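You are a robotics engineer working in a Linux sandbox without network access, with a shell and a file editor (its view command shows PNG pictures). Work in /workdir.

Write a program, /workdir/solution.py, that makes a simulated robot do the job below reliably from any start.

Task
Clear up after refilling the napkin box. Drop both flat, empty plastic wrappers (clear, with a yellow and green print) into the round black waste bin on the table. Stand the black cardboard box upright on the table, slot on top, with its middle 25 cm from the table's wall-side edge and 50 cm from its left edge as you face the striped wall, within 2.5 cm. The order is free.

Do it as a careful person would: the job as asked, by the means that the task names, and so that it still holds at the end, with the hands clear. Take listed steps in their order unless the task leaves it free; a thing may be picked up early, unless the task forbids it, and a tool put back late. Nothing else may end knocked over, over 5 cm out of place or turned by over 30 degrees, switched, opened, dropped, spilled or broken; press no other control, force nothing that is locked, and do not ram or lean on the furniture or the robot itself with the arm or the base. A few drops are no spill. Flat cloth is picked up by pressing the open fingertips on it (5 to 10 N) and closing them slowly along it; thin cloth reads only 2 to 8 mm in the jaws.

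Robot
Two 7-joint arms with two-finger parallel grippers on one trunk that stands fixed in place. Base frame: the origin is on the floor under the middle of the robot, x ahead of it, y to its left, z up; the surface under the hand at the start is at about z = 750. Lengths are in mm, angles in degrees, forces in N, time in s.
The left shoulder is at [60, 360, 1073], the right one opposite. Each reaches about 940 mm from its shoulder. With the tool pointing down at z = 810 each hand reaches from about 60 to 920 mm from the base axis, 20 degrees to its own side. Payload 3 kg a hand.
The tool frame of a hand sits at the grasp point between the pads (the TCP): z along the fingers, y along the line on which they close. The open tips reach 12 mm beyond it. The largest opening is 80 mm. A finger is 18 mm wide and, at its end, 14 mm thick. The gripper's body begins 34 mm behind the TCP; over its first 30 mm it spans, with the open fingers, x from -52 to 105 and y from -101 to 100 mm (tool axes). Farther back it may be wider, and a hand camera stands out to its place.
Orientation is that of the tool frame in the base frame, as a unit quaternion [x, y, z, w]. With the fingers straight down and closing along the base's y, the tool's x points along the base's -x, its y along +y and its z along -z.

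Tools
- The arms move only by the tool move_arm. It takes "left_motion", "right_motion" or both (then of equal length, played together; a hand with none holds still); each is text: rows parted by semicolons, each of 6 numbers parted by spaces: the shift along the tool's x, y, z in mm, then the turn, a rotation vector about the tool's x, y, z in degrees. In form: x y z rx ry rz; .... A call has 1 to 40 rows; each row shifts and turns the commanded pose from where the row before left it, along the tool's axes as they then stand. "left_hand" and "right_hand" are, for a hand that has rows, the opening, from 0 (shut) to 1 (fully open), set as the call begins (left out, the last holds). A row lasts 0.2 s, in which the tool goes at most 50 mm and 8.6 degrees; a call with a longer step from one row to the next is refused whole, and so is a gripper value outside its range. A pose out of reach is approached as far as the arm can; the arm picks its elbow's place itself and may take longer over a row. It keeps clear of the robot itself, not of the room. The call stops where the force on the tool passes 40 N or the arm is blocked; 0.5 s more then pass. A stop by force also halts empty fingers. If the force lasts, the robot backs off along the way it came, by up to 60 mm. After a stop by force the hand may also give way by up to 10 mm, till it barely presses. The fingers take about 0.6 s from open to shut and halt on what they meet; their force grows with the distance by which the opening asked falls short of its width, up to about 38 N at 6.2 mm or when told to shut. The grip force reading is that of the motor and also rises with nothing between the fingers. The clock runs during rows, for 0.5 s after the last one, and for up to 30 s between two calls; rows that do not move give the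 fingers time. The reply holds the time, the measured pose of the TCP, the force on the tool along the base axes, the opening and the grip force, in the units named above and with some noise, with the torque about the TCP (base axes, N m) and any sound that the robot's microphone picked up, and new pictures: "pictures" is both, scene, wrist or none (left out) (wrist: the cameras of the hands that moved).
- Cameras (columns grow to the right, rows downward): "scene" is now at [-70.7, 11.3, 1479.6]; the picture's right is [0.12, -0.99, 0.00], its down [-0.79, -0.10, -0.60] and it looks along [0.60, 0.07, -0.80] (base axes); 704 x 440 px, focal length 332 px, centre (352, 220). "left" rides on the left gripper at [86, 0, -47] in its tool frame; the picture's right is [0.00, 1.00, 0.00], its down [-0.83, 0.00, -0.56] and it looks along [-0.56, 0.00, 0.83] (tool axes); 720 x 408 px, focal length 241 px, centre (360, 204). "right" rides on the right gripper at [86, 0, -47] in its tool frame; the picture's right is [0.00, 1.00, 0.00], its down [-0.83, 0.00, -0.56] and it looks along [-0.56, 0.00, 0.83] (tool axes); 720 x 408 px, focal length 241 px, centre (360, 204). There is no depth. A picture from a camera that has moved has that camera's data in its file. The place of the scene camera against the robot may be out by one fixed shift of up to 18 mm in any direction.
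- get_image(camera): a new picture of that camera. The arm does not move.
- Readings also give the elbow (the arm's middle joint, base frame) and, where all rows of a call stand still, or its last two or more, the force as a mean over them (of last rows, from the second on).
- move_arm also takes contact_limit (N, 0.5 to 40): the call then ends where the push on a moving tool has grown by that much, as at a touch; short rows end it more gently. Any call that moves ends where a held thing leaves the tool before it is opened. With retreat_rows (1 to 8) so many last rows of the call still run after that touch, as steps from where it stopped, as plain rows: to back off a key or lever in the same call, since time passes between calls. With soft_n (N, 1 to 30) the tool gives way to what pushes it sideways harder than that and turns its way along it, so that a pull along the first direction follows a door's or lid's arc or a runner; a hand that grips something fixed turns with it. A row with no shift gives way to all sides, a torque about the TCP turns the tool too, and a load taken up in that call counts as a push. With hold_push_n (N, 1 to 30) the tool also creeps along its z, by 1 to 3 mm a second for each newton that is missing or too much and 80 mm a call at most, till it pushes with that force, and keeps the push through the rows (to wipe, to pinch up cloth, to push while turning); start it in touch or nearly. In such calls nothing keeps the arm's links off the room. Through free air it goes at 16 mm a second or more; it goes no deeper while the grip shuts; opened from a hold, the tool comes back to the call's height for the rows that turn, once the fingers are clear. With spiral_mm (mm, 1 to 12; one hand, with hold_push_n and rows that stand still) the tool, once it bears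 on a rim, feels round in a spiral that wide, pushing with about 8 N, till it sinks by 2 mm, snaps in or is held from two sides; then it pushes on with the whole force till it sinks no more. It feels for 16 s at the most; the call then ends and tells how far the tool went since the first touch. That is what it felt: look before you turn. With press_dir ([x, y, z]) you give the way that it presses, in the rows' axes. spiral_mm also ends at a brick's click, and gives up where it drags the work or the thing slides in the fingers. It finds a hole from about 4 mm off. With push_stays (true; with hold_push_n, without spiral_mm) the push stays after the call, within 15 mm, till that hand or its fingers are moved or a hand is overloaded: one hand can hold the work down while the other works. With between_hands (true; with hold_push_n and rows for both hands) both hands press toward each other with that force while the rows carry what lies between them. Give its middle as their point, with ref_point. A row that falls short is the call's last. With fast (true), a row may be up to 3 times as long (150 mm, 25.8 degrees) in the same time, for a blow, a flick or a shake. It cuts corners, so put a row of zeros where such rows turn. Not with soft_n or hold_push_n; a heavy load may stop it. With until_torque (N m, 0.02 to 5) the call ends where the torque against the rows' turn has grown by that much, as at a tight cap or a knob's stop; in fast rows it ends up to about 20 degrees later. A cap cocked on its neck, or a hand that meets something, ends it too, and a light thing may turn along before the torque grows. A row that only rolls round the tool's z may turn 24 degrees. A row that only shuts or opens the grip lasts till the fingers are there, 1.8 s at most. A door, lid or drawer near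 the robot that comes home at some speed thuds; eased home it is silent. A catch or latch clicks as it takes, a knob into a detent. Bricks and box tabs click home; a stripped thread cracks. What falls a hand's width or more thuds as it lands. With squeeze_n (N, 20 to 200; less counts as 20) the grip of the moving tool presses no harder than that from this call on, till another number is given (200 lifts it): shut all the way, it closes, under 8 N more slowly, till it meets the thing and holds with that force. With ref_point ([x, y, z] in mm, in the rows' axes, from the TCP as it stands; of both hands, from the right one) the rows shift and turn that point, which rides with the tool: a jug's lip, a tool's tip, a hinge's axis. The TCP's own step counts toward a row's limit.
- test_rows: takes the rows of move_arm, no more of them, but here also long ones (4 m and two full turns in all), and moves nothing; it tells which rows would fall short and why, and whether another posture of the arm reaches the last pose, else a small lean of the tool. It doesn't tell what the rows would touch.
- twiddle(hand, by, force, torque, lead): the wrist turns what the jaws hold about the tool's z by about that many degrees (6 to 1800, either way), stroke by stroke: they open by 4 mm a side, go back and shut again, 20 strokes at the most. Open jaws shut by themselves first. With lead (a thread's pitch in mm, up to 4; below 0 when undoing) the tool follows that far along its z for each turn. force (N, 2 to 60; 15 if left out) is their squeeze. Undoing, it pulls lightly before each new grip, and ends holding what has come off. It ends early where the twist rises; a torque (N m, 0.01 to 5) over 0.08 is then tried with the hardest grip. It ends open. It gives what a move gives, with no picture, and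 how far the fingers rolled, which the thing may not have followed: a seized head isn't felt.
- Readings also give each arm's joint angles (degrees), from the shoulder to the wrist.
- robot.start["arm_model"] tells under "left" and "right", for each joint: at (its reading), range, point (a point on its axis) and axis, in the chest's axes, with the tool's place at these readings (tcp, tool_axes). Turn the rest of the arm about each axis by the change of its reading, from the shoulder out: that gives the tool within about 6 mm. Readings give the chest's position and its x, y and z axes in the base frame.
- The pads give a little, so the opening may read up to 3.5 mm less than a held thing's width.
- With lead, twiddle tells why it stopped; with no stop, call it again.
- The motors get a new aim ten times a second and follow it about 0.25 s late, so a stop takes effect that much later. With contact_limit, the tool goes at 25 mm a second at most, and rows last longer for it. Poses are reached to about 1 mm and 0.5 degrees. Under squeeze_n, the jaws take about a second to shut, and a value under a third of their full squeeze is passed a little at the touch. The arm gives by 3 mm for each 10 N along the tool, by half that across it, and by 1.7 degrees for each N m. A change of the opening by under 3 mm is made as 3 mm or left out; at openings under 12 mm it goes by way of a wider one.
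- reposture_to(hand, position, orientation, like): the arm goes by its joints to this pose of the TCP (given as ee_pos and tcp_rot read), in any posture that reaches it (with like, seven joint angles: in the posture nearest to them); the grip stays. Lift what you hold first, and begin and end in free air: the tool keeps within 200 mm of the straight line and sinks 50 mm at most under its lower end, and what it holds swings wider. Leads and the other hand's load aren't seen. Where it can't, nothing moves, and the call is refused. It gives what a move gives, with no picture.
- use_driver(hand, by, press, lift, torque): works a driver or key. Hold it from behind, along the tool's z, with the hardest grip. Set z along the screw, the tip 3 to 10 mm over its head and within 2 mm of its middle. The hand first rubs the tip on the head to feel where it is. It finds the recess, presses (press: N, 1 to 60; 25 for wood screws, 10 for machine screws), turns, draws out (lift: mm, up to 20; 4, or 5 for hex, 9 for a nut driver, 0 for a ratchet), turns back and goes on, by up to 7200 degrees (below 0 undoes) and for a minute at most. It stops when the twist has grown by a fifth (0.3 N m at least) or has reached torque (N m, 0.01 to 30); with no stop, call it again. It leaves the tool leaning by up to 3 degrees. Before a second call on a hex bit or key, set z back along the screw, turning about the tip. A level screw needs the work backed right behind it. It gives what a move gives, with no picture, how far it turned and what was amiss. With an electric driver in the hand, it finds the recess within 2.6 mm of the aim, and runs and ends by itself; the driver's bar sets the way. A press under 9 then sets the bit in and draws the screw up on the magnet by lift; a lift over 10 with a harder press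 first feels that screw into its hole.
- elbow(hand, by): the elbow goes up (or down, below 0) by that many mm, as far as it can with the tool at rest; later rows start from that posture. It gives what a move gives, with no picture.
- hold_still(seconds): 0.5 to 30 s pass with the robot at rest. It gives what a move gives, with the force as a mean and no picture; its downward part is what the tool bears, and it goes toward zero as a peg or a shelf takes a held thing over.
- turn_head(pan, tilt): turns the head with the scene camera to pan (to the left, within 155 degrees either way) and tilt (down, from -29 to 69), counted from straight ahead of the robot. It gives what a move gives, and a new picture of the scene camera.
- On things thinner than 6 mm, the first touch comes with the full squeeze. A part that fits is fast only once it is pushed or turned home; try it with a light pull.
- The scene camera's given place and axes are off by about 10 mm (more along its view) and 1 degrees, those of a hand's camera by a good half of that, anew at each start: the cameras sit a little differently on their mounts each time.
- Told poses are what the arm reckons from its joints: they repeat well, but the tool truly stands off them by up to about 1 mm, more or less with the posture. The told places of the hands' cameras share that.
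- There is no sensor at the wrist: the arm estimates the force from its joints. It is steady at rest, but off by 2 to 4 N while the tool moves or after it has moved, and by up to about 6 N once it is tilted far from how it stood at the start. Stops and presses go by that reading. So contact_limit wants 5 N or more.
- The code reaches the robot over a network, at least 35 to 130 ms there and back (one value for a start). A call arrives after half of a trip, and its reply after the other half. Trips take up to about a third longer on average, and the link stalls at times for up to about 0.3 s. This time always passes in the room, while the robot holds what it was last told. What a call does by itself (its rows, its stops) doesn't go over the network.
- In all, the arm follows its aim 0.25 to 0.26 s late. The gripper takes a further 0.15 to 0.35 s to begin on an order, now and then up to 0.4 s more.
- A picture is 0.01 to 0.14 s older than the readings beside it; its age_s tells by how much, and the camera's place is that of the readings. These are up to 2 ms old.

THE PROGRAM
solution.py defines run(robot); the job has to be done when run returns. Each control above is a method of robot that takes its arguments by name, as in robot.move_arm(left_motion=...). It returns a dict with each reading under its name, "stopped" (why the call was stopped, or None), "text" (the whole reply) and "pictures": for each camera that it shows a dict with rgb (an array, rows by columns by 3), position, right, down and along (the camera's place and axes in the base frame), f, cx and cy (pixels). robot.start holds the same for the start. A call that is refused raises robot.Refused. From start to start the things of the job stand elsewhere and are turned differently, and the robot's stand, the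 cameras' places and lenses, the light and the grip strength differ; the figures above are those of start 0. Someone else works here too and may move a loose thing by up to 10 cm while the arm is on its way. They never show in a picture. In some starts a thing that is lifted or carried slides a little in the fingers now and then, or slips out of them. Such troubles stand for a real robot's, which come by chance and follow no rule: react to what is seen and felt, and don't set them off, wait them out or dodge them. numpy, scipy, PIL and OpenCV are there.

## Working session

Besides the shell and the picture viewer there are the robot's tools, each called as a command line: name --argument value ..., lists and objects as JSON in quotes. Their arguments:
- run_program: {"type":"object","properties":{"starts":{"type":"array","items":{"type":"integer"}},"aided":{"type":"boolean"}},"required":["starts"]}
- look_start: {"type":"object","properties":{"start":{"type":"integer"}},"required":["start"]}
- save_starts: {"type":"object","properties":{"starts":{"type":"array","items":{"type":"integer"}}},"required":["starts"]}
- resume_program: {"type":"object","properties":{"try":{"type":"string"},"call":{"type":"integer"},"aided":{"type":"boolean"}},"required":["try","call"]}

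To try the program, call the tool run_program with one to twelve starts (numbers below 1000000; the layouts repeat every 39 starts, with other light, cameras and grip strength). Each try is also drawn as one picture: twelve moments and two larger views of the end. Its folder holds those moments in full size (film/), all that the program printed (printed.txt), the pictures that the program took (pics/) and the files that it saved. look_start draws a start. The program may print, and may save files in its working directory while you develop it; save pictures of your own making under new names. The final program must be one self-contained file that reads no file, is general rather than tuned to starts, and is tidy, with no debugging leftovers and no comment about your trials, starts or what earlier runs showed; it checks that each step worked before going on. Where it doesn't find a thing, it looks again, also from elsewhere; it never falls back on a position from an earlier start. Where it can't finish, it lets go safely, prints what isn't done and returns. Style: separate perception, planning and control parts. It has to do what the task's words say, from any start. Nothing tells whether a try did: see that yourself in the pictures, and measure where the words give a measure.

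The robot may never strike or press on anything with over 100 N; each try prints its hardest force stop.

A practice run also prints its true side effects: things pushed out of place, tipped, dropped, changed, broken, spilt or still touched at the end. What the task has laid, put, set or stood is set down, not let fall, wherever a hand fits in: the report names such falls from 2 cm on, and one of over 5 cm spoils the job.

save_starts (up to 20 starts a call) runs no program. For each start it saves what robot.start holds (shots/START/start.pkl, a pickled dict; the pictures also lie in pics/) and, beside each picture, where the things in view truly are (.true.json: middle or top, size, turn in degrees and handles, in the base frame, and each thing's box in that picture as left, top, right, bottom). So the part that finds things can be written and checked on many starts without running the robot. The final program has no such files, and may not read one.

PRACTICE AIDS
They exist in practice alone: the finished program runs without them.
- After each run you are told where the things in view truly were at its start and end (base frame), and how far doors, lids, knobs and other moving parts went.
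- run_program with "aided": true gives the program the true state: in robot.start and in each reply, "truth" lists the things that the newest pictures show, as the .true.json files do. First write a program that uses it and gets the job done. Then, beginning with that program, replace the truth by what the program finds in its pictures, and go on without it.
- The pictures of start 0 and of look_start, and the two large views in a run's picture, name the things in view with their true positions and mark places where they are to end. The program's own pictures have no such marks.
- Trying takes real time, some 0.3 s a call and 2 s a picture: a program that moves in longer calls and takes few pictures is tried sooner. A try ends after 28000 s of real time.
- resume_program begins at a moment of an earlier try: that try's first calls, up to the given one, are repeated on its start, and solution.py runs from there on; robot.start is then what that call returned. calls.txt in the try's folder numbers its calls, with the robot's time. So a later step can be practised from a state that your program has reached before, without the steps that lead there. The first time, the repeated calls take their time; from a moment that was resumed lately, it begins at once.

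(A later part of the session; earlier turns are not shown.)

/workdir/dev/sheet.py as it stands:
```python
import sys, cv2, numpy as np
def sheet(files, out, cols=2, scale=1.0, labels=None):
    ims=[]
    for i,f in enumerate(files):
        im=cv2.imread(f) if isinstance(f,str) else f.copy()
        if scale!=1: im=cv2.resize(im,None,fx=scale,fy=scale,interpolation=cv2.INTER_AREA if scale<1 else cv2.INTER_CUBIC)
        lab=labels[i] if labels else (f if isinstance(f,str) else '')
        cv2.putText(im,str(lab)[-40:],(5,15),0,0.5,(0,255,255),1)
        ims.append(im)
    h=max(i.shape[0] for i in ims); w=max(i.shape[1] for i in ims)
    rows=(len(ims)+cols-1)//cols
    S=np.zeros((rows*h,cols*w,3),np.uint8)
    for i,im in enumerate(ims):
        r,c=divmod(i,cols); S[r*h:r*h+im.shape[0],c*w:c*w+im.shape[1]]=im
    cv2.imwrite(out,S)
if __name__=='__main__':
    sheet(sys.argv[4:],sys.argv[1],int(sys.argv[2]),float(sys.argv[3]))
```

```bash
cd /workdir && cat src/1_head.py src/2_perception.py | sed -n 520,600p; cat src/3_planning.py src/4_control.py
```

```text
        print_xy = xy[outline > 0].mean(0)
        narrow = np.linalg.eigh(np.cov(xy[outline > 0].T))[1][:, 0]
        across = (xy[around] - print_xy) @ narrow
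        stripes = [max(green[around][np.abs(side * across - out) < 5.0].sum() for out in (30.0, 35.0, 40.0, 45.0))
                   for side in (-1, 1)]
        whole = 0.6 * PRINT_AREA < outline.sum() * step ** 2 < 1.5 * PRINT_AREA
        to_clear_half = int(stripes[0] > 2.0 * stripes[1]) - int(stripes[1] > 2.0 * stripes[0]) if whole else 0
        wrappers.append(Wrapper(print_xy + to_clear_half * PRINT_TO_MIDDLE * narrow, print_xy, outline.sum() * step ** 2))
    return wrappers


def merged(sightings):
    """One wrapper for each that any view shows, from the view that shows the most of it."""
    wrappers = []
    for wrapper in sorted((wrapper for seen in sightings for wrapper in seen), key=lambda wrapper: abs(wrapper.area - PRINT_AREA)):
        if all(distance(wrapper.print_xy, other.print_xy) > 80.0 for other in wrappers):
            wrappers.append(wrapper)
    return tuple(wrappers)


def print_in_bin(views, bin_xy, step=3.0):
    """The height at which two views from above agree on print in or on the bin, or None if they show none."""
    best = (0.15, None)
    for z in np.arange(TABLE_Z, BIN_TOP + 61.0, 15.0):
        masks = []
        for view in views:
            rgb, seen, xy = view.plan(bin_xy, BIN_RADIUS + 40.0, z, step)
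            inside = np.linalg.norm(xy - bin_xy, axis=-1) < (BIN_RADIUS + 40.0 if z > BIN_TOP - 30.0 else BIN_RADIUS)
            masks.append(opened(is_print(view, rgb) & seen & inside, 1))
        both, either = np.all(masks, 0).sum(), np.any(masks, 0).sum()
        if both * step ** 2 > 400.0 and both / either > best[0]:
            best = (both / either, z)
    return best[1]


def print_in_hand(view):
    """Whether print fills much of a hand's picture, as it does from right under the camera."""
    return is_print(view, view.rgb).mean() > 0.02


def find_flowers(view, table, step=4.0):
    """The middle of the bunch of red flowers, or None."""
    rgb, seen, xy = view.plan(table.point(TABLE_DEPTH / 2, TABLE_WIDTH / 2),
                              (TABLE_DEPTH / 2, TABLE_WIDTH / 2), FLOWERS_Z, step, table.yaw)
    parts = blobs(closed(opened(is_red(view, rgb) & seen, 1), 20.0 / step))
    return xy[parts[0]].mean(0) if parts and parts[0].sum() * step ** 2 > 2000.0 else None


# ======================================================================================
# Planning
# ======================================================================================

TRAVEL_Z = BIN_TOP + 110.0  # the hand and a hanging wrapper pass over everything
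SLOT_Z = BOX_TOP - 2.0      # of the TCP, with the fingertips in the slot
SLOT_PLAY = np.array([3.0, 8.0])  # of the spread fingers, along the slot and across it
HOOK_PULL = 120.0


def block(xs, ys, zs):
    return np.array(list(product(xs, ys, zs)), float)


HAND_BODY = np.vstack([
    block((-52, 0, 35), (-101, -50, 0, 50, 100), (-34, -85, -135)),  # the gripper
    block((70, 105), (-20, 20), (-30, -80)),                         # its camera
    block((-55, 0, 55), (-55, 0, 55), (-190, -270))])                # the wrist
FINGERS = block((-10, 10), (-56, 56), (TIP_LENGTH, -15))


def bearing(hand, xy):
    return heading(np.asarray(xy)[:2] - SHOULDERS[hand][:2])


def strain(hand, pose):
    """By how much the wrist lies too near to its shoulder or too far from it for an easy posture."""
    axis = pose.rotation.apply([0.0, 0.0, 1.0])
    back = SHOULDERS[hand] - pose.points([0.0, 0.0, -207.0])
    offset = back - axis * (back @ axis)
    span = np.linalg.norm(back - 88.0 * offset / np.linalg.norm(offset))
    return max(290.0 - span, span - 685.0, 0.0)


def clearance(points, layout, box_counts=True):
    """The least distance from points to the bin, the flowers and the box."""
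    xy, z = points[:, :2], points[:, 2]
    gaps = [np.full(len(z), 200.0)]
    if layout.bin is not None:
        radius = np.interp(z, [TABLE_Z, BIN_TOP - 60.0, BIN_TOP - 40.0], [BIN_FOOT_RADIUS, BIN_RADIUS - 6.0, BIN_RADIUS + 18.0])
        gaps.append(np.maximum(np.linalg.norm(xy - layout.bin, axis=1) - radius, z - BIN_TOP))
    if layout.flowers is not None:
        radius = np.where(z > BOX_TOP + 10.0, FLOWERS_RADIUS, POT_RADIUS)
        gaps.append(np.maximum(np.linalg.norm(xy - layout.flowers, axis=1) - radius, z - FLOWERS_TOP))
    if layout.box is not None and box_counts:
        gaps.append(np.maximum((np.abs((xy - layout.box.xy) @ turn2(layout.box.yaw)) - BOX_HALF).max(1), z - BOX_TOP))
    return float(np.min(gaps))


def column(pose, top=TRAVEL_Z):
    """The points that the hand passes on its way straight down to pose."""
    points = pose.points(np.vstack([HAND_BODY, FINGERS]))
    return np.vstack([points + [0.0, 0.0, up] for up in np.arange(0.0, max(top - pose.position[2], 1.0), 40.0)])


def viewpoint(hand, target, height, yaw, leans=range(-35, 16, 5), off_axis=22.0):
    """A pose in easy reach from which the hand's camera, that high over target, has it clear of the fingers."""
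    def pose_for(lean):
        eye = at_height(target[:2] - turn2(yaw) @ [height * np.tan(np.radians(lean + off_axis)), 0.0], target[2] + height)
        return Pose.down(eye - Pose.down(np.zeros(3), yaw, lean).points(CAMERA_IN_TOOL), yaw, lean)

    return pose_for(min(leans, key=lambda lean: strain(hand, pose_for(lean)) + 0.2 * abs(lean + off_axis - 5.0)))


def watch_pose(bin_xy):
    """Where the right hand has the bin in view and leaves room for the left one."""
    place = np.array([np.clip(bin_xy[0], 400.0, 600.0), bin_xy[1] - 330.0, BIN_TOP + 290.0])
    return Pose.down(place, heading(bin_xy - place[:2]), 5.0)


def length(route):
    return float(np.linalg.norm(np.diff(route, axis=0), axis=1).sum())


def along(route, spacing=25.0):
    return np.vstack([np.linspace(a, b, 2 + int(distance(a, b) / spacing)) for a, b in zip(route, route[1:])])


def in_the_way(wrapper, box, goal):
    return np.linalg.norm(along([box.xy, goal]) - wrapper.xy, axis=1).min() < 150.0


@dataclass
class SlotHold:
    """A way to slide the box by its slot. Nothing is squeezed, for the card would crack."""
    offset: tuple  # of the TCP from the box's middle, in the box's axes
    turn: float
    lean: float
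    entering: float  # the opening on the way in
    sliding: float

    @staticmethod
    def spread(turn):
        """Both fingers in the slot, spread along it: the box follows in any direction."""
        return SlotHold((-2.0, 0.0), turn, 0.0, 28.0, 48.0)

    @staticmethod
    def hook(end, side, turn, lean):
        """One finger at an end of the slot: it draws the box that way, out of a tight place."""
        return SlotHold((20.0 * end, side * (70.0 + TIP_THICKNESS) / 2), turn, lean, 70.0, 70.0)

    def pose(self, box):
        return Pose.down(at_height(box.point(self.offset), SLOT_Z), box.yaw + self.turn, self.lean)

    def awkwardness(self, box, layout):
        pose = self.pose(box)
        twisted = not -110.0 < wrapped(box.yaw + self.turn - bearing("left", box.xy)) < 95.0
        return (1000.0 * twisted + 8.0 * max(0.0, strain("left", pose) - 48.0) + abs(self.lean)
                + 12.0 * max(0.0, 25.0 - clearance(column(pose), layout, box_counts=False)))


def route_cost(route, hold, box, layout):
    """The length of a route of the box's middle, and more for coming near to things or to an edge."""
    outline = box.point(block((-1, -0.5, 0, 0.5, 1), (-1, 0, 1), (0,))[:, :2] * BOX_HALF)
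    load = np.vstack([at_height(outline, BOX_TOP), hold.pose(box).points(HAND_BODY)])
    stops = along(route)
    room = np.array([clearance(load + at_height(stop - box.xy, 0.0), layout, box_counts=False) for stop in stops])
    film = min((np.linalg.norm(stops - wrapper.xy, axis=1).min() for wrapper in layout.wrappers), default=np.inf)
    edge = layout.table.inset(stops)
    strained = max(strain("left", hold.pose(Box(stop, box.yaw))) for stop in stops)
    return (length(route) + 3.0 * np.maximum(0.0, 35.0 - room).sum() + 3.0 * max(0.0, 175.0 - film)
            + 20.0 * max(0.0, min(edge[0], 90.0) - edge.min()) + 8.0 * max(0.0, strained - 48.0))


def plan_slide_home(box, layout):
    """(cost, hold, route) for sliding box all the way to the goal."""
    goal = layout.table.goal
    cost, hold = min(((hold.awkwardness(box, layout) + hold.awkwardness(Box(goal, box.yaw), layout), hold)
                      for hold in map(SlotHold.spread, (-90.0, 90.0))), key=lambda plan: plan[0])
    middle, across = (box.xy + goal) / 2, turn2(heading(goal - box.xy)) @ [0.0, 1.0]
    bends = [middle + across * out for out in (-200.0, -120.0, -60.0, 60.0, 120.0, 200.0)]
    bends += [np.array([box.xy[0], goal[1]]), np.array([goal[0], box.xy[1]])]
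    routes = [[box.xy, goal]] + [[box.xy, bend, goal] for bend in bends]
    return min(((cost + route_cost(route, hold, box, layout), hold, route) for route in routes), key=lambda plan: plan[0])


def plan_slide(layout):
    """The hold and the route of the box's middle: to the goal, or first to where there is room for that."""
    box = layout.box
    plans = [plan_slide_home(box, layout)]
    for end in (1, -1) if plans[0][1].awkwardness(box, layout) > 30.0 else ():
        drawn = Box(box.point([end * HOOK_PULL, 0.0]), box.yaw)
        hooks = [SlotHold.hook(end, *choice) for choice in product((1, -1), (0.0, 180.0), (0.0, -10.0, -20.0, 10.0))]
        cost, hold = min(((hold.awkwardness(box, layout) + hold.awkwardness(drawn, layout), hold) for hold in hooks),
                         key=lambda plan: plan[0])
        route = [box.xy, drawn.xy]
        onward = plan_slide_home(drawn, layout)[0] - distance(drawn.xy, layout.table.goal) + distance(box.xy, layout.table.goal)
        plans.append((cost + route_cost(route, hold, box, layout) - HOOK_PULL + onward, hold, route))
    _, hold, route = min(plans, key=lambda plan: plan[0])
    if clearance(column(hold.pose(box)), layout, box_counts=False) < -10.0:
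        raise Trouble("there is no room for the hand at the box")
    return hold, route


def plan_pinch(wrapper, layout, attempt=0):
    """The pose of the left hand with its fingertips on the wrapper."""
    plans = []
    for offset, turn, lean in product(lattice(45.0, 15.0).reshape(-1, 2), (0, -30, 30, -60, 60, -90), (0, -6, -12, -20, -30, 10)):
        xy = wrapper.xy + offset
        pose = Pose.down(at_height(xy, TABLE_Z + TIP_LENGTH), bearing("left", xy) + turn, lean)
        cost = np.linalg.norm(offset) + abs(lean) + 0.2 * abs(turn + 30.0 * (attempt % 3)) + 1.5 * strain("left", pose)
        plans.append((cost, pose))
    best = (np.inf, None)
    for cost, pose in sorted(plans, key=lambda plan: plan[0]):
        if cost >= min(best[0], 250.0):
            break
        room = min(clearance(column(pose), layout), layout.table.inset(pose.points(FINGERS)).min())
        if room > 5.0:
            best = min(best, (cost + 3.0 * max(0.0, 35.0 - room), pose), key=lambda plan: plan[0])
    if best[1] is None:
        raise Trouble("there is no room for the hand at a wrapper")
    return best[1]


def plan_release(bin_xy, held):
    """The lowest pose over the bin that has the point held (tool frame) over the middle of its mouth."""
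    def pose_for(lean):
        pose = Pose.down(np.zeros(3), bearing("left", bin_xy), lean)
        return pose.at(bin_xy - pose.points(held)[:2], BIN_TOP + 20.0 - pose.points(HAND_BODY)[:, 2].min())

    return pose_for(min(range(-20, 61, 5), key=lambda lean: abs(lean) + 2.0 * strain("left", pose_for(lean))))


def over(pose, hand="left"):
    """A pose at travel height over pose, drawn in toward the shoulder as far as its reach asks."""
    high = pose.at(z=max(TRAVEL_Z, pose.position[2]))
    inward = turn2(bearing(hand, pose.position)) @ [-10.0, 0.0]
    return min((high.at(high.position[:2] + k * inward) for k in range(12)), key=lambda p: strain(hand, p) > 15.0)


# ======================================================================================
# Control
# ======================================================================================

class Body:
    """The robot's controls, in terms of poses in the base frame."""
    MAX_ROWS, MAX_STRIDE, MAX_TURN = 40, 48.0, 8.2
    STILL = np.zeros(6)

    def __init__(self, robot):
        self.robot = robot
        self.reading = robot.start
        self.mounts = {camera: Mount() for camera in ("scene", "left", "right")}

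    def pose(self, hand):
        return Pose(np.array(self.reading[f"{hand}_ee_pos"], float), Rotation.from_quat(self.reading[f"{hand}_tcp_rot"]))

    def gap(self, hand):
        return float(self.reading[f"{hand}_finger_gap"])

    def view(self, camera, reading=None):
        """A camera's picture out of a reading, or a new one."""
        picture = (reading or self.robot.get_image(camera=camera))["pictures"][camera]
        return View(picture, self.mounts[camera], None if camera == "scene" else self.gap(camera))

    def turn_head(self, pan, tilt):
        return self.view("scene", self.robot.turn_head(pan=pan, tilt=tilt))

    def _rows(self, hand, poses, stride):
        here, rows = self.pose(hand), []
        for pose in poses:
            shift, turn = pose.position - here.position, (here.rotation.inv() * pose.rotation).as_rotvec(degrees=True)
            count = max(1, int(np.ceil(max(np.linalg.norm(shift) / stride, np.linalg.norm(turn) / self.MAX_TURN))))
            for k in range(count):
                axes = here.rotation * Rotation.from_rotvec(turn * k / count, degrees=True)
                rows.append(np.r_[axes.inv().apply(shift), turn] / count)
            here = pose
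        return rows

    def _play(self, hand, rows, opening=None, **options):
        """Runs rows; tells why they were stopped, or None."""
        if opening is not None:
            options[f"{hand}_hand"] = float(np.clip(opening / FULL_OPENING, 0.0, 1.0))
        for first_row in range(0, len(rows), self.MAX_ROWS):
            text = "; ".join(" ".join(f"{value:.3f}" for value in row) for row in rows[first_row:first_row + self.MAX_ROWS])
            try:
                self.reading = self.robot.move_arm(**{f"{hand}_motion": text}, **options)
            except self.robot.Refused as refusal:
                raise Trouble(f"a move was refused ({refusal})") from refusal
            if self.reading["stopped"]:
                break
        return self.reading["stopped"]

    def move(self, hand, *poses, stride=MAX_STRIDE, rest=0, **options):
        """Goes through poses, stride mm a row, and stands still for rest rows."""
        return self._play(hand, self._rows(hand, poses, stride) + [self.STILL] * rest, **options)

    def grip(self, hand, opening, rows=3, **options):
        return self._play(hand, [self.STILL] * rows, opening, **options)

    def reach(self, hand, *poses, within=15.0, **options):
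        """Goes through poses and makes sure that the hand arrives."""
        stopped = self.move(hand, *poses, **options)
        if not stopped and np.linalg.norm(self.pose(hand).position - poses[-1].position) > within:
            stopped = self.move(hand, poses[-1], **options)
        if stopped or np.linalg.norm(self.pose(hand).position - poses[-1].position) > within:
            raise Trouble(f"the {hand} hand did not get to its place ({stopped or 'out of reach'})")

    def travel(self, hand, pose, **options):
        """Goes to pose over the top of everything on the table, and comes to rest there."""
        here = self.pose(hand)
        way = [here.at(z=TRAVEL_Z)] if here.position[2] < TRAVEL_Z - 40.0 else []
        way += [pose.at(z=TRAVEL_Z)] if pose.position[2] < TRAVEL_Z - 40.0 else []
        self.reach(hand, *way, pose, rest=3, **options)

    def feel(self, hand, pose, force=5.0, stride=2.0, **options):
        """Goes slowly toward pose; tells whether a touch ended the move."""
        return bool(self.move(hand, pose, stride=stride, contact_limit=force, **options))

    def work_free(self, hand, pulls=400):
        """Draws a hand that is slow to come off the table straight up, pull by pull."""
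        for _ in range(pulls):
            here = self.pose(hand)
            if here.position[2] > TABLE_Z + 45.0:
                return
            self._play(hand, [np.r_[here.rotation.inv().apply([0.0, 0.0, 40.0]), 0.0, 0.0, 0.0]] + [self.STILL] * 10)
        raise Trouble(f"the {hand} hand is stuck")
```

```bash
cd /workdir && cat src/5_job.py
```

```text
# ======================================================================================
# The job
# ======================================================================================

def first(*options):
    """The first of the options that is not None; those that are functions are called in turn."""
    for option in options:
        value = option() if callable(option) else option
        if value is not None:
            return value
    return None


class Lookout:
    """Takes the cameras to where they see the things, and keeps the layout up to date."""
    HEAD_POSES = ((5.0, 50.0), (25.0, 55.0), (-20.0, 50.0), (0.0, 65.0))
    OVERVIEWS = (Pose.down((500.0, 30.0, 1270.0), -10.0, -22.0), Pose.down((600.0, 400.0, 1230.0), 0.0, -22.0))
    TURNED_VIEWS = (Pose.down((600.0, 150.0, 1130.0), -80.0, -15.0), Pose.down((620.0, 330.0, 1130.0), 70.0, -15.0))
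    FURTHER_VIEWS = (Pose.down((730.0, 330.0, 1150.0), 0.0, -10.0), Pose.down((400.0, 500.0, 1230.0), 0.0, -30.0),
                     Pose.down((400.0, 100.0, 1230.0), -30.0, -30.0), Pose.down((640.0, 0.0, 1200.0), -30.0, -5.0))

    def __init__(self, body, layout):
        self.body, self.layout = body, layout
        self.watch_offset = np.zeros(2)  # from what the right camera makes of the bin to what the left one does

    def look_from(self, pose):
        self.body.travel("left", pose, opening=FULL_OPENING, within=40.0)
        return self.body.view("left")

    def post_watch(self):
        """Finds the bin with the head's camera and takes the right hand aside, looking at it."""
        self.layout.bin = first(find_bin(self.body.view("scene", self.body.robot.start)),
                                *(lambda head=head: find_bin(self.body.turn_head(*head)) for head in self.HEAD_POSES))
        if self.layout.bin is None:
            raise Trouble("the waste bin was not found")
        self.body.travel("right", watch_pose(self.layout.bin), opening=FULL_OPENING)

    def measure_table(self):
        """Learns how the left camera sits, then where the table's edges are; gives the views taken."""
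        views = [self.look_from(pose) for pose in self.OVERVIEWS[:1] + self.TURNED_VIEWS + self.OVERVIEWS[1:]]
        for pose in self.FURTHER_VIEWS + (None,):
            fitted = fit_mount(views)
            if not fitted:
                self.body.mounts["left"].error = np.zeros(6)
            self.layout.table = find_table(views)
            if pose is None or fitted and self.layout.table is not None:
                break
            views.append(self.look_from(pose))
        if self.layout.table is None:
            raise Trouble("the table's edges were not found")
        return views

    def survey(self, wrappers_expected):
        """Renews the layout from the left hand's views, with further ones while something is missing."""
        layout = self.layout
        if layout.bin is None:
            self.post_watch()
        views = self.measure_table() if layout.table is None else [self.look_from(pose) for pose in self.OVERVIEWS]
        self.place_bin(views[0])
        layout.flowers = first(find_flowers(views[0], layout.table), layout.flowers)
        for pose in self.FURTHER_VIEWS + (None,):
            layout.box = self.box_in(views)
            layout.wrappers = merged([find_wrappers(view, layout.table, layout.bin) for view in views])
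            if pose is None or layout.box is not None and len(layout.wrappers) >= wrappers_expected:
                break
            views.append(self.look_from(pose))
        if layout.box is None:
            raise Trouble("the box was not found")

    def place_bin(self, view):
        watch = self.body.view("right")
        watched = first(find_bin(watch, self.layout.bin, 180.0), lambda: find_bin(watch))
        seen = find_bin(view, self.layout.bin, 180.0) if watched is None else find_bin(view, watched, 40.0)
        if seen is not None and watched is not None:
            self.watch_offset = seen - watched
        self.layout.bin = first(seen, watched, self.layout.bin)

    def watch_bin(self):
        """Renews the bin's place from the right hand's camera."""
        seen = find_bin(self.body.view("right"), self.layout.bin - self.watch_offset, 150.0)
        if seen is not None:
            self.layout.bin = seen + self.watch_offset

    def box_in(self, views):
        """The box, from the view that is the most nearly over it."""
        known = first(self.layout.box, *(lambda view=view: find_box(view) for view in views))
        if known is None:
            return None
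        views = sorted(views, key=lambda view: distance(view.position, known.xy))
        return first(*(lambda view=view: find_box(view, known.xy, 30.0, [known.yaw]) for view in views[:2]),
                     *(lambda view=view: find_box(view) for view in views))

    def height_in_bin(self):
        """Looks into the bin with the right hand: how high the topmost wrapper lies, or None."""
        target, views = at_height(self.layout.bin, BIN_TOP), []
        for side in (-45.0, 45.0):
            self.body.travel("right", viewpoint("right", target + [0.0, side, 0.0], 260.0, 0.0), within=40.0)
            views.append(self.body.view("right"))
        self.body.travel("right", watch_pose(self.layout.bin))
        return print_in_bin(views, self.layout.bin)


class Job:
    WRAPPERS = 2
    ROUNDS = 16
    AIM = 10.0  # the box is slid again while it is farther than this from its place

    def __init__(self, robot):
        self.body = Body(robot)
        self.layout = Layout()
        self.lookout = Lookout(self.body, self.layout)
        self.dropped = 0
        self.bin_checked = True
        self.missed_pinches = 0
        self.slides = 0
        self.picked_at = None

    # ---- the box

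    def box_error(self):
        return distance(self.layout.box.xy, self.layout.table.goal)

    def hover_over_slot(self):
        """Brings the fingers over the slot, following the box if it has been moved."""
        body, layout = self.body, self.layout
        for _ in range(4):
            hold, route = plan_slide(layout)
            body.travel("left", hold.pose(layout.box).raised(150.0), opening=hold.entering)
            for height in (60.0, None):
                box = find_box(body.view("left"), layout.box.xy, 20.0, [layout.box.yaw])
                if box is None or distance(box.xy, layout.box.xy) > 15.0 or abs(wrapped(box.yaw - layout.box.yaw)) > 8.0:
                    break
                layout.box = box
                if height is None:
                    return hold, [box.xy] + route[1:]
                body.reach("left", hold.pose(box).raised(height), stride=24.0, rest=3)
            target = at_height(layout.box.xy, BOX_TOP)
            view = self.lookout.look_from(viewpoint("left", target, 380.0, bearing("left", target)))
            layout.box = self.lookout.box_in([view])
            if layout.box is None:
                raise Trouble("the box is no longer where it was")
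            self.lookout.watch_bin()
        raise Trouble("the box could not be approached")

    def slide_box(self):
        body, layout = self.body, self.layout
        self.slides += 1
        hold, route = self.hover_over_slot()
        yaw, pose = layout.box.yaw, hold.pose(layout.box)
        body.reach("left", pose.raised(22.0), stride=20.0, within=2.5)
        if body.feel("left", pose) and body.pose("left").position[2] > SLOT_Z + 4.0:
            raise Trouble("the fingers did not go into the slot")
        layout.box = Box(route[-1], yaw)
        body.grip("left", hold.sliding, rows=2)
        body.reach("left", *(hold.pose(Box(xy, yaw)) for xy in route[1:]), stride=14.0, within=4.0)
        if hold.sliding > hold.entering:
            nudges = [layout.box.point(SLOT_PLAY * way) for way in ((1, 0), (0, 1), (-1, 0), (0, -1), (0, 0))]
            body.reach("left", *(hold.pose(Box(xy, yaw)) for xy in nudges), stride=3.0, within=4.0)
        body.grip("left", hold.entering, rows=2)
        body.reach("left", body.pose("left").raised(40.0), stride=10.0)

    # ---- the wrappers

    def hover_over_wrapper(self, wrapper):
        """Brings the open fingers over the wrapper, following it if it has been moved."""
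        body, layout = self.body, self.layout
        for _ in range(4):
            pose = plan_pinch(wrapper, layout, self.missed_pinches)
            body.travel("left", pose.raised(150.0), opening=FULL_OPENING)
            seen = find_wrappers(body.view("left"), layout.table, layout.bin)
            again = min(seen, key=lambda other: distance(other.xy, wrapper.xy), default=None)
            if again is None or distance(again.xy, wrapper.xy) > 160.0:
                raise Trouble("a wrapper is no longer where it was")
            if distance(again.xy, wrapper.xy) < 20.0:
                return pose, again
            wrapper = again
        raise Trouble("a wrapper could not be approached")

    def pinch(self, pose):
        """Presses the fingertips on the film, draws up a fold in short steps and lifts it."""
        body = self.body
        body.reach("left", pose.raised(50.0), within=10.0)
        body.reach("left", pose.raised(26.0), stride=12.0, within=3.0)
        if not body.feel("left", pose.raised(-8.0)):
            raise Trouble("the fingers did not touch the table")
        push = 5.0 + min(self.missed_pinches, 3)
        body.grip("left", FULL_OPENING, hold_push_n=push)
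        for opening in np.arange(FULL_OPENING - 10.0, -1.0, -10.0):
            body.grip("left", opening, rows=1, hold_push_n=push)
            if body.gap("left") > opening + 8.0:
                break
        body.move("left", body.pose("left").raised(40.0), stride=8.0)
        body.work_free("left")
        if not self.holds_film():
            self.missed_pinches += 1
            raise Trouble("the fingers did not get hold of a wrapper")
        self.picked_at = pose

    def holds_film(self):
        return 0.7 < self.body.gap("left") < 12.0

    def carry(self, *poses, **options):
        self.body.reach("left", *poses, **options)
        if not self.holds_film():
            raise Trouble("a wrapper slipped out of the jaws")

    def bin_wrapper(self, wrapper):
        body, layout = self.body, self.layout
        pose, wrapper = self.hover_over_wrapper(wrapper)
        self.pinch(pose)
        held = 0.8 * pose.rotation.inv().apply(at_height(wrapper.xy - pose.position[:2], 0.0))
        self.carry(pose.at(z=TRAVEL_Z), stride=36.0)
        self.lookout.watch_bin()
        self.bin_checked = False
        for _ in range(3):
            aimed = layout.bin
            release = plan_release(aimed, held)
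            self.carry(over(release), stride=36.0, within=40.0)
            self.lookout.watch_bin()
            if distance(layout.bin, aimed) < 15.0:
                break
        self.carry(release.raised(45.0), stride=20.0, within=5.0)
        body.feel("left", release, stride=4.0)
        body.grip("left", FULL_OPENING, rows=6)
        self.dropped += 1
        body.reach("left", release.raised(45.0), over(release), stride=20.0, within=40.0)

    def push_into_bin(self):
        release = plan_release(self.layout.bin, np.zeros(3))
        self.body.travel("left", over(release), opening=0.0, within=40.0)
        self.body.reach("left", release.raised(70.0), stride=20.0)
        self.body.feel("left", release, stride=4.0)
        self.body.reach("left", release.raised(45.0), over(release), stride=20.0, within=40.0)

    # ---- the whole

    def next_step(self):
        """Looks the table over; gives what to do next, or None when there is nothing."""
        layout = self.layout
        self.lookout.survey(self.WRAPPERS - self.dropped)
        if not self.bin_checked:
            height = self.lookout.height_in_bin()
            if height is not None and height > BIN_TOP - 50.0:
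                return self.push_into_bin
            self.bin_checked = True
        blocking = [wrapper for wrapper in layout.wrappers if in_the_way(wrapper, layout.box, layout.table.goal)]
        if self.box_error() > (self.AIM if self.slides < 4 else PLACE_TOLERANCE - 7.0) and not blocking:
            return self.slide_box
        if layout.wrappers:
            return lambda: self.bin_wrapper((blocking or layout.wrappers)[0])
        return None

    def let_go(self):
        """Lays down what the left hand holds and takes it clear."""
        body = self.body
        body.work_free("left")
        if self.holds_film() and self.picked_at is not None:
            body.travel("left", self.picked_at.raised(45.0))
        if body.gap("left") < 12.0:
            body.grip("left", FULL_OPENING)
        here = body.pose("left")
        body.move("left", here.at(z=max(here.position[2], TRAVEL_Z)), stride=24.0)

    def undone(self):
        layout = self.layout
        if layout.table is None or layout.box is None or self.box_error() > PLACE_TOLERANCE:
            yield "the box is not on its place"
        if layout.wrappers or self.dropped < self.WRAPPERS or not self.bin_checked:
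            yield "not both wrappers are known to be in the bin"

    def do(self):
        for _ in range(self.ROUNDS):
            try:
                step = self.next_step()
                if step is None:
                    break
                step()
            except Trouble as trouble:
                print("Trouble:", trouble)
                try:
                    self.let_go()
                except Trouble as worse:
                    print("Giving up:", worse)
                    break
        undone = list(self.undone())
        print("Not done: " + "; ".join(undone) if undone else "Done.")


def run(robot):
    Job(robot).do()
```

run_program --starts '[0]' --aided true

```text
start 0: the program ran to its end; ended at 178 s after 94 calls; force stops 0; side effects: none; picture: runs/013_start0/film.png
truly, at the start (base frame, mm): spare 12-napkin pack wrapper middle [361.0, 429.0, 753.0]; waste bin middle [491.0, -196.0, 883.0], turned 4.0 degrees; 36-napkin pack wrapper middle [591.0, 440.0, 759.0]; slotted cardboard box middle [325.0, 66.0, 791.0], turned 0.0 degrees; table top [700.0, 70.0, 750.0], turned -90.0 degrees
truly, at the end (base frame, mm): waste bin middle [491.0, -196.0, 883.0], turned 4.0 degrees; slotted cardboard box middle [714.0, 197.0, 791.0], turned -1.0 degrees; table top [700.0, 70.0, 750.0], turned -90.0 degrees; tuck tab middle [631.0, 199.0, 829.0], turned to 3.1 degrees (shut 0.0, open 80.0)
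truly, parts that move: box end flap turns from 0 (shut) to 90 (open) degrees: 0 at the start, 0 to 0 on the way, -0 at the end; tuck tab turns from 0 (shut) to 80 (open) degrees: 3.1 at the start, 3.1 to 3.1 on the way, 3.1 at the end
Done.
```

View /workdir/runs/013_start0/film.png

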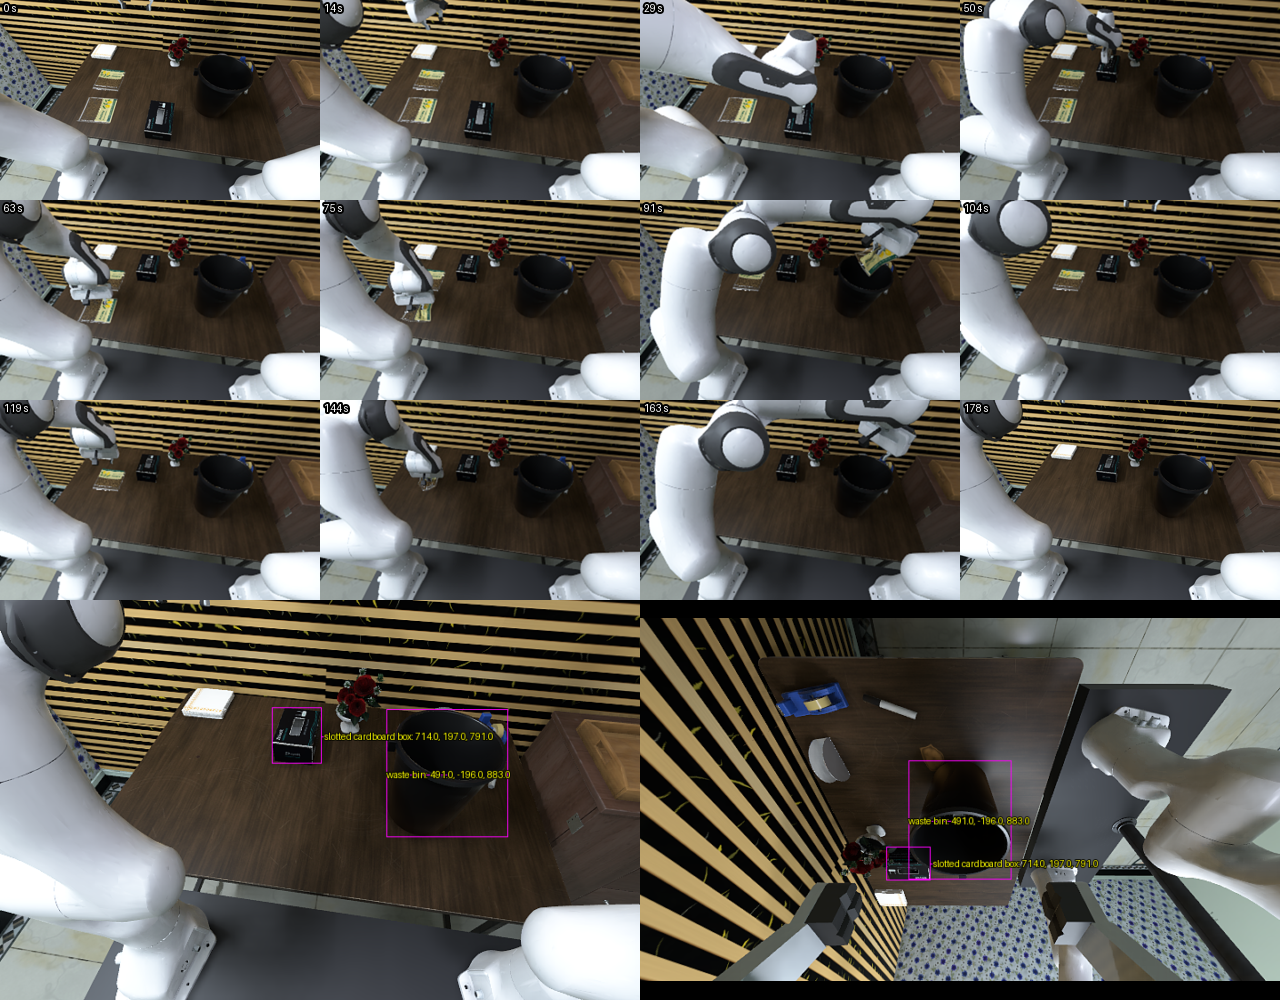

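```bash
cd /workdir && cut -c1-260 runs/013_start0/log.txt; ls runs/013_start0/pics | head -80
```

```text
> survey
  1 t3.5 right [478.5, -553.2, 1305.0] F [1.5, -1.3, 0.6] gap 80.1 q46 [98.9, -1.1, 96.9] {'right_hand': 1.0}  
> measure_table
  2 t5.5 left [499.7, 30.8, 1269.5] F [0.4, -0.3, 0.0] gap 80.1 q46 [65.0, 6.2, 118.2] {'left_hand': 1.0}  
  3 get_image {'camera': 'left'}
  4 t8.6 left [600.5, 150.3, 1130.7] F [-0.7, 0.3, 0.7] gap 80.1 q46 [97.0, -15.0, 83.5] {'left_hand': 1.0}  
  5 get_image {'camera': 'left'}
  6 t13.7 left [620.3, 330.0, 1129.7] F [1.3, -1.3, -1.0] gap 80.1 q46 [105.3, 14.4, 77.2] {'left_hand': 1.0}  
  7 get_image {'camera': 'left'}
  8 t16.8 left [600.5, 400.4, 1229.7] F [0.3, -0.8, 1.5] gap 80.1 q46 [74.0, -1.2, 114.0] {'left_hand': 1.0}  
  9 get_image {'camera': 'left'}
< measure_table cpu 3.3 [0.22, 0.01, 6.77, -0.42, -0.23, 0.6]
  10 get_image {'camera': 'right'}
< survey cpu 8.1 goal [716.1 198.7] yaw -0.05 box (([323.2,  67.6]), -0.8) bin [ 493. -208.] off [-4. -9.] fl [808.8  11.1] wr [(([363.2, 426.4]), 12584), (([588.3, 441. ]), 12852)]
> slide_box
> hover_over_slot
  11 t29.0 left [320.7, 67.6, 980.1] F [0.9, -0.6, 0.0] gap 27.5 q46 [153.9, 10.5, 46.0] {'left_hand': 0.35}  
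  12 get_image {'camera': 'left'}
  13 t31.2 left [321.3, 67.9, 890.8] F [0.8, -0.6, 1.8] gap 27.5 q46 [157.6, 5.6, 28.6] {}  
  14 get_image {'camera': 'left'}
< hover_over_slot cpu 0.4 ((SlotHold(offset=(-2.0, 0.0), turn=-90.0, lean=0.0, entering=28.0, sliding=48.0), [array([323.2,  67.6]), array([500.6, 190.1]), array([716.1, 198.7])]), Box(xy=array([323.2,  67.6]), yaw=np.float64(-0.7872883718785602)))
  15 t32.5 left [320.7, 66.8, 851.7] F [0.9, 0.1, 0.1] gap 27.5 q46 [157.5, -0.7, 21.6] {}  
  16 t35.2 left [321.2, 68.1, 829.4] F [0.2, -0.2, -0.1] gap 27.5 q46 [157.4, -8.2, 17.2] {'contact_limit': 5.0}  
  17 t36.6 left [321.7, 68.3, 829.5] F [1.3, -0.3, 0.6] gap 47.6 q46 [157.5, -7.7, 16.8] {'left_hand': 0.6}  
  18 t43.6 left [714.5, 198.4, 829.9] F [0.4, -0.2, 0.3] gap 47.6 q46 [97.5, -9.5, 43.0] {}  
      TRUTH slotted cardboard box [712.0, 191.0, 791.0] -1.0 0 [750.0, 832.0]
      TRUTH box end flap [622.0, 192.0, 792.0]   
  19 t46.8 left [714.1, 199.3, 830.0] F [0.8, 0.0, 0.0] gap 47.6 q46 [97.6, -10.0, 43.2] {}  
      TRUTH slotted cardboard box [714.0, 197.0, 791.0] -1.0 0 [750.0, 832.0]
      TRUTH box end flap [623.0, 199.0, 792.0]   
  20 t48.1 left [714.0, 199.3, 830.0] F [0.9, 0.1, 0.0] gap 27.5 q46 [97.6, -10.0, 43.2] {'left_hand': 0.35}  
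  21 t49.5 left [714.3, 199.3, 869.7] F [0.7, -0.9, -0.5] gap 27.5 q46 [97.9, -9.2, 46.9] {}  
< slide_box cpu 0.4 
> survey
  22 t54.1 left [499.2, 27.9, 1269.0] F [0.5, 0.8, 0.9] gap 80.1 q46 [64.7, 6.2, 118.2] {'left_hand': 1.0}  
  23 get_image {'camera': 'left'}
  24 t57.2 left [600.2, 400.0, 1229.4] F [1.5, 0.4, 0.8] gap 80.1 q46 [73.8, -1.1, 114.2] {'left_hand': 1.0}  
  25 get_image {'camera': 'left'}
  26 get_image {'camera': 'right'}
< survey cpu 0.7 goal [716.1 198.7] yaw -0.05 box (([710.4, 199.1]), -1.4) bin [ 493. -208.] off [ -2. -10.] fl [809.2  11.3] wr [(([363.7, 426.6]), 12848), (([588.5, 440.1]), 12864)]
> bin_wrapper
> hover_over_wrapper
  27 t61.5 left [363.9, 426.0, 912.3] F [1.0, -0.6, 0.8] gap 80.1 q46 [157.4, -1.9, 56.1] {'left_hand': 1.0}  
  28 get_image {'camera': 'left'}
< hover_over_wrapper cpu 0.3 Wrapper(xy=array([358.8, 431. ]), print_xy=array([361.5, 389.1]), area=np.float64(11224.0))
> pinch
  29 t62.9 left [363.9, 426.4, 812.6] F [0.8, -0.2, 2.4] gap 80.1 q46 [158.0, 1.4, 37.2] {}  
  30 t64.1 left [364.5, 427.1, 787.1] F [0.2, -0.3, 0.7] gap 80.1 q46 [157.6, 2.3, 32.0] {}  
  31 t67.3 left [364.3, 426.8, 765.6] F [1.4, 0.8, 3.8] gap 80.1 q46 [156.7, 4.3, 28.5] {'contact_limit': 5.0} stopped in row 13 (left hand): the force on the tool changed by as much as was asked; the commanded pose now l 
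  32 t68.5 left [363.6, 426.8, 765.6] F [1.1, -0.9, 4.7] gap 80.1 q46 [156.8, 4.3, 28.3] {'hold_push_n': 5.0, 'left_hand': 1.0}  
  33 t69.7 left [364.1, 426.9, 765.8] F [0.8, -1.0, 1.4] gap 70.0 q46 [156.8, 4.2, 28.3] {'hold_push_n': 5.0, 'left_hand': 0.875}  
      TRUTH spare 12-napkin pack wrapper [361.0, 428.0, 756.0]   768.0
  34 t70.9 left [363.6, 426.9, 765.6] F [1.1, -0.4, 5.1] gap 60.2 q46 [156.9, 4.2, 28.2] {'hold_push_n': 5.0, 'left_hand': 0.75}  
  35 t72.0 left [363.8, 426.9, 765.6] F [1.2, -0.5, 5.4] gap 49.0 q46 [156.9, 4.2, 28.2] {'hold_push_n': 5.0, 'left_hand': 0.625}  
  36 t73.2 left [363.9, 427.0, 765.6] F [1.3, -0.4, 5.0] gap 38.9 q46 [156.9, 4.2, 28.1] {'hold_push_n': 5.0, 'left_hand': 0.5}  
      TRUTH spare 12-napkin pack wrapper [362.0, 425.0, 758.0]   787.0
  37 t74.6 left [364.1, 427.0, 765.6] F [1.3, -0.4, 5.0] gap 29.1 q46 [156.8, 4.2, 28.1] {'hold_push_n': 5.0, 'left_hand': 0.375}  
  38 t75.6 left [364.3, 427.0, 765.5] F [1.1, -0.4, 6.9] gap 19.4 q46 [156.8, 4.2, 28.1] {'hold_push_n': 5.0, 'left_hand': 0.25}  
  39 t76.7 left [364.0, 426.9, 765.6] F [1.5, -0.2, 3.5] gap 8.7 q46 [156.9, 4.2, 28.0] {'hold_push_n': 5.0, 'left_hand': 0.125}  
      TRUTH spare 12-napkin pack wrapper [363.0, 429.0, 758.0]   787.0
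  40 t82.3 left [363.9, 426.9, 765.6] F [0.7, -0.5, 4.9] gap 1.9 q46 [157.0, 4.2, 28.0] {'hold_push_n': 5.0, 'left_hand': 0.0}  
  41 t83.9 left [363.4, 426.5, 804.0] F [1.0, -0.4, 0.7] gap 1.9 q46 [158.5, 1.7, 34.5] {}  
      TRUTH spare 12-napkin pack wrapper [364.0, 429.0, 790.0]   822.0
< pinch cpu 0.1 
  42 t86.3 left [364.1, 428.2, 1125.1] F [0.8, -0.1, 1.7] gap 1.9 q46 [138.3, -2.2, 92.7] {}  
      TRUTH spare 12-napkin pack wrapper [364.0, 430.0, 1107.0]   1143.0
> watch_bin
  43 get_image {'camera': 'right'}
< watch_bin cpu 0.1 [ 494. -209.]
  44 t90.8 left [494.4, -213.8, 1124.6] F [0.9, 0.8, 0.6] gap 1.9 q46 [62.9, -15.0, 84.9] {}  
      TRUTH spare 12-napkin pack wrapper [501.0, -218.0, 1106.0]   1163.0
> watch_bin
  45 get_image {'camera': 'right'}
< watch_bin cpu 0.0 [ 485. -248.]
  46 t91.7 left [478.9, -243.2, 1124.4] F [1.7, 0.3, 0.0] gap 1.9 q46 [56.3, -16.3, 87.0] {}  
      TRUTH spare 12-napkin pack wrapper [485.0, -248.0, 1105.0]   1163.0
> watch_bin
  47 get_image {'camera': 'right'}
< watch_bin cpu 0.1 [ 487. -251.]
  48 t93.2 left [481.8, -253.8, 1050.4] F [2.6, 0.8, 0.8] gap 1.9 q46 [63.5, -17.1, 78.1] {}  
      TRUTH spare 12-napkin pack wrapper [488.0, -259.0, 1031.0]   1088.0
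  49 t96.2 left [483.5, -253.1, 1003.9] F [1.2, -0.4, 0.4] gap 1.9 q46 [68.6, -17.5, 72.1] {'contact_limit': 5.0}  
      TRUTH spare 12-napkin pack wrapper [488.0, -256.0, 991.0]   1043.0
  50 t99.0 left [482.3, -253.6, 1004.3] F [2.6, 0.1, 0.5] gap 79.9 q46 [68.3, -17.6, 72.5] {'left_hand': 1.0}  
      TRUTH spare 12-napkin pack wrapper [507.0, -213.0, 775.0]   826.0
  51 t101.0 left [477.9, -244.6, 1125.0] F [2.3, -0.5, 0.4] gap 79.9 q46 [54.9, -16.0, 88.1] {}  
< bin_wrapper cpu 0.6 
> survey
  52 t103.5 left [499.4, 30.3, 1269.8] F [0.3, -0.6, 1.1] gap 79.9 q46 [64.8, 5.6, 118.4] {'left_hand': 1.0}  
  53 get_image {'camera': 'left'}
  54 t106.6 left [601.8, 399.9, 1228.9] F [0.2, 0.0, 1.3] gap 79.9 q46 [73.7, -1.7, 114.0] {'left_hand': 1.0}  
  55 get_image {'camera': 'left'}
  56 get_image {'camera': 'right'}
< survey cpu 0.5 goal [716.1 198.7] yaw -0.05 box (([710.3, 198.9]), -1.5) bin [ 494. -207.] off [-2. -8.] fl [809.1  11.6] wr [(([588.9, 440. ]), 13192)]
> height_in_bin
  57 t110.8 right [533.1, -252.4, 1206.5] F [-0.9, -2.0, -0.8] gap 80.1 q46 [100.6, 3.3, 98.1] {}  
  58 get_image {'camera': 'right'}
  59 t112.5 right [532.9, -161.7, 1207.4] F [-0.4, -1.1, 1.5] gap 80.1 q46 [95.8, 5.2, 97.5] {}  
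  60 get_image {'camera': 'right'}
  61 t116.2 right [495.1, -537.4, 1305.7] F [0.5, -2.0, 0.2] gap 80.1 q46 [97.3, 0.0, 96.9] {}  
< height_in_bin cpu 0.3 780.0
> bin_wrapper
> hover_over_wrapper
  62 t119.3 left [589.1, 439.2, 912.6] F [1.9, 0.7, 0.1] gap 79.9 q46 [130.0, 0.7, 38.9] {'left_hand': 1.0}  
  63 get_image {'camera': 'left'}
< hover_over_wrapper cpu 0.3 Wrapper(xy=array([595.2, 440.7]), print_xy=array([637.2, 440.4]), area=np.float64(13212.0))
> pinch
  64 t120.8 left [589.3, 440.4, 811.7] F [2.9, -1.1, 0.4] gap 79.9 q46 [129.9, 0.0, 25.8] {}  
  65 t121.8 left [588.8, 439.6, 787.7] F [0.9, -0.6, 0.0] gap 79.9 q46 [128.9, 0.0, 23.7] {}  
  66 t125.2 left [588.8, 439.2, 763.4] F [2.0, 0.5, 0.9] gap 79.9 q46 [128.3, 0.0, 20.3] {'contact_limit': 5.0} stopped in row 14 (left hand): the force on the tool changed by as much as was asked; the commanded pose now l 
      TRUTH 36-napkin pack wrapper [591.0, 440.0, 755.0]   776.0
  67 t126.4 left [589.0, 439.2, 763.3] F [1.4, 0.6, 4.5] gap 79.9 q46 [128.3, -0.1, 20.2] {'hold_push_n': 5.0, 'left_hand': 1.0}  
  68 t127.6 left [589.2, 439.2, 763.3] F [2.1, -0.1, 3.6] gap 70.0 q46 [128.3, -0.1, 20.1] {'hold_push_n': 5.0, 'left_hand': 0.875}  
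  69 t128.8 left [589.1, 439.0, 763.3] F [2.1, -0.3, 4.0] gap 60.2 q46 [128.1, -0.1, 20.6] {'hold_push_n': 5.0, 'left_hand': 0.75}  
  70 t130.3 left [589.3, 439.2, 763.3] F [3.1, -0.9, 5.7] gap 50.2 q46 [128.2, -0.1, 20.4] {'hold_push_n': 5.0, 'left_hand': 0.625}  
      TRUTH 36-napkin pack wrapper [590.0, 443.0, 757.0]   778.0
  71 t134.7 left [589.5, 439.1, 763.4] F [2.9, -0.2, 5.6] gap 40.1 q46 [128.3, -0.1, 20.2] {'hold_push_n': 5.0, 'left_hand': 0.5}  
  72 t135.9 left [589.3, 439.3, 763.4] F [2.2, -1.2, 6.7] gap 29.2 q46 [128.1, -0.1, 20.5] {'hold_push_n': 5.0, 'left_hand': 0.375}  
  73 t137.1 left [589.1, 439.0, 763.4] F [1.8, -0.2, 5.4] gap 19.4 q46 [128.3, -0.1, 20.2] {'hold_push_n': 5.0, 'left_hand': 0.25}  
      TRUTH 36-napkin pack wrapper [589.0, 444.0, 761.0]   791.0
  74 t138.3 left [589.2, 439.2, 763.4] F [2.1, -0.7, 4.2] gap 8.7 q46 [128.4, 0.0, 20.0] {'hold_push_n': 5.0, 'left_hand': 0.125}  
  75 t143.8 left [589.2, 439.6, 763.4] F [2.0, -1.6, 5.2] gap 1.9 q46 [128.1, 0.0, 20.6] {'hold_push_n': 5.0, 'left_hand': 0.0}  
  76 t145.4 left [588.4, 439.6, 801.5] F [0.9, 0.6, -0.9] gap 1.9 q46 [129.7, 0.0, 24.9] {}  
      TRUTH 36-napkin pack wrapper [587.0, 445.0, 792.0]   824.0
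< pinch cpu 0.1 
  77 t147.8 left [587.7, 440.0, 1124.5] F [1.5, -0.4, 0.2] gap 1.9 q46 [116.0, -0.1, 68.3] {}  
      TRUTH 36-napkin pack wrapper [587.0, 445.0, 1108.0]   1133.0
> watch_bin
  78 get_image {'camera': 'right'}
< watch_bin cpu 0.1 [ 494. -208.]
  79 t153.1 left [491.0, -202.9, 1127.4] F [1.5, 0.2, 1.0] gap 1.9 q46 [67.7, -14.5, 83.2] {}  
      TRUTH 36-napkin pack wrapper [494.0, -200.0, 1106.0]   1135.0
> watch_bin
  80 get_image {'camera': 'right'}
< watch_bin cpu 0.0 [ 502. -210.]
  81 t155.3 left [490.9, -204.3, 1048.9] F [2.1, -0.4, 0.7] gap 1.9 q46 [78.0, -15.5, 72.3] {}  
      TRUTH 36-napkin pack wrapper [493.0, -202.0, 1027.0]   1056.0
  82 t158.1 left [491.2, -204.5, 1004.6] F [0.1, -0.7, 0.6] gap 1.9 q46 [81.9, -16.4, 66.9] {'contact_limit': 5.0}  
      TRUTH 36-napkin pack wrapper [493.0, -202.0, 981.0]   1012.0
  83 t160.6 left [491.2, -204.4, 1004.7] F [0.1, -0.7, 0.6] gap 79.7 q46 [81.9, -16.3, 66.9] {'left_hand': 1.0}  
      TRUTH spare 12-napkin pack wrapper [507.0, -213.0, 770.0]   816.0
      TRUTH 36-napkin pack wrapper [485.0, -194.0, 817.0]   861.0
  84 t162.6 left [491.3, -204.5, 1124.7] F [0.7, -1.5, 0.5] gap 79.7 q46 [67.6, -14.5, 82.9] {}  
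      TRUTH 36-napkin pack wrapper [485.0, -197.0, 804.0]   844.0
< bin_wrapper cpu 0.5 
> survey
  85 t165.0 left [500.1, 29.7, 1271.2] F [1.1, -0.8, 2.0] gap 79.7 q46 [63.9, 4.7, 118.8] {'left_hand': 1.0}  
  86 get_image {'camera': 'left'}
  87 t168.1 left [600.6, 400.1, 1230.3] F [0.2, 0.1, 0.9] gap 79.7 q46 [73.9, -2.1, 114.0] {'left_hand': 1.0}  
  88 get_image {'camera': 'left'}
  89 get_image {'camera': 'right'}
< survey cpu 0.6 goal [716.1 198.7] yaw -0.05 box (([710.2, 199.3]), -1.4) bin [ 493. -207.] off [-2. -8.] fl [808.   11.3] wr []
> height_in_bin
  90 t172.3 right [531.8, -252.0, 1207.1] F [-0.7, -0.5, -0.2] gap 80.1 q46 [100.8, 3.4, 98.0] {}  
  91 get_image {'camera': 'right'}
  92 t174.0 right [531.7, -162.0, 1207.7] F [-1.1, -2.1, 0.1] gap 80.1 q46 [95.5, 5.2, 98.1] {}  
  93 get_image {'camera': 'right'}
  94 t177.7 right [493.6, -536.9, 1304.6] F [0.2, -0.2, 0.0] gap 80.1 q46 [98.0, -0.1, 96.4] {}  
< height_in_bin cpu 0.2 810.0
000_left.json
000_left.png
000_right.json
000_right.png
000_scene.json
000_scene.png
004_left.json
004_left.png
006_left.json
006_left.png
009_left.json
009_left.png
011_left.json
011_left.png
012_right.json
012_right.png
016_left.json
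016_left.png
018_left.json
018_left.png
030_left.json
030_left.png
033_left.json
033_left.png
034_right.json
034_right.png
036_left.json
036_left.png
055_right.json
055_right.png
058_right.json
058_right.png
060_right.json
060_right.png
068_left.json
068_left.png
070_left.json
070_left.png
071_right.json
071_right.png
074_right.json
074_right.png
076_right.json
076_right.png
080_left.json
080_left.png
098_right.json
098_right.png
101_right.json
101_right.png
108_left.json
108_left.png
110_left.json
110_left.png
111_right.json
111_right.png
114_right.json
114_right.png
116_right.json
116_right.png
```

```bash
cd /workdir && P=runs/013_start0/pics; python3 dev/sheet.py view/a.png 2 1 $P/055_right.png $P/058_right.png $P/060_right.png $P/101_right.png $P/114_right.png $P/116_right.png
```

```text
(no output)
```

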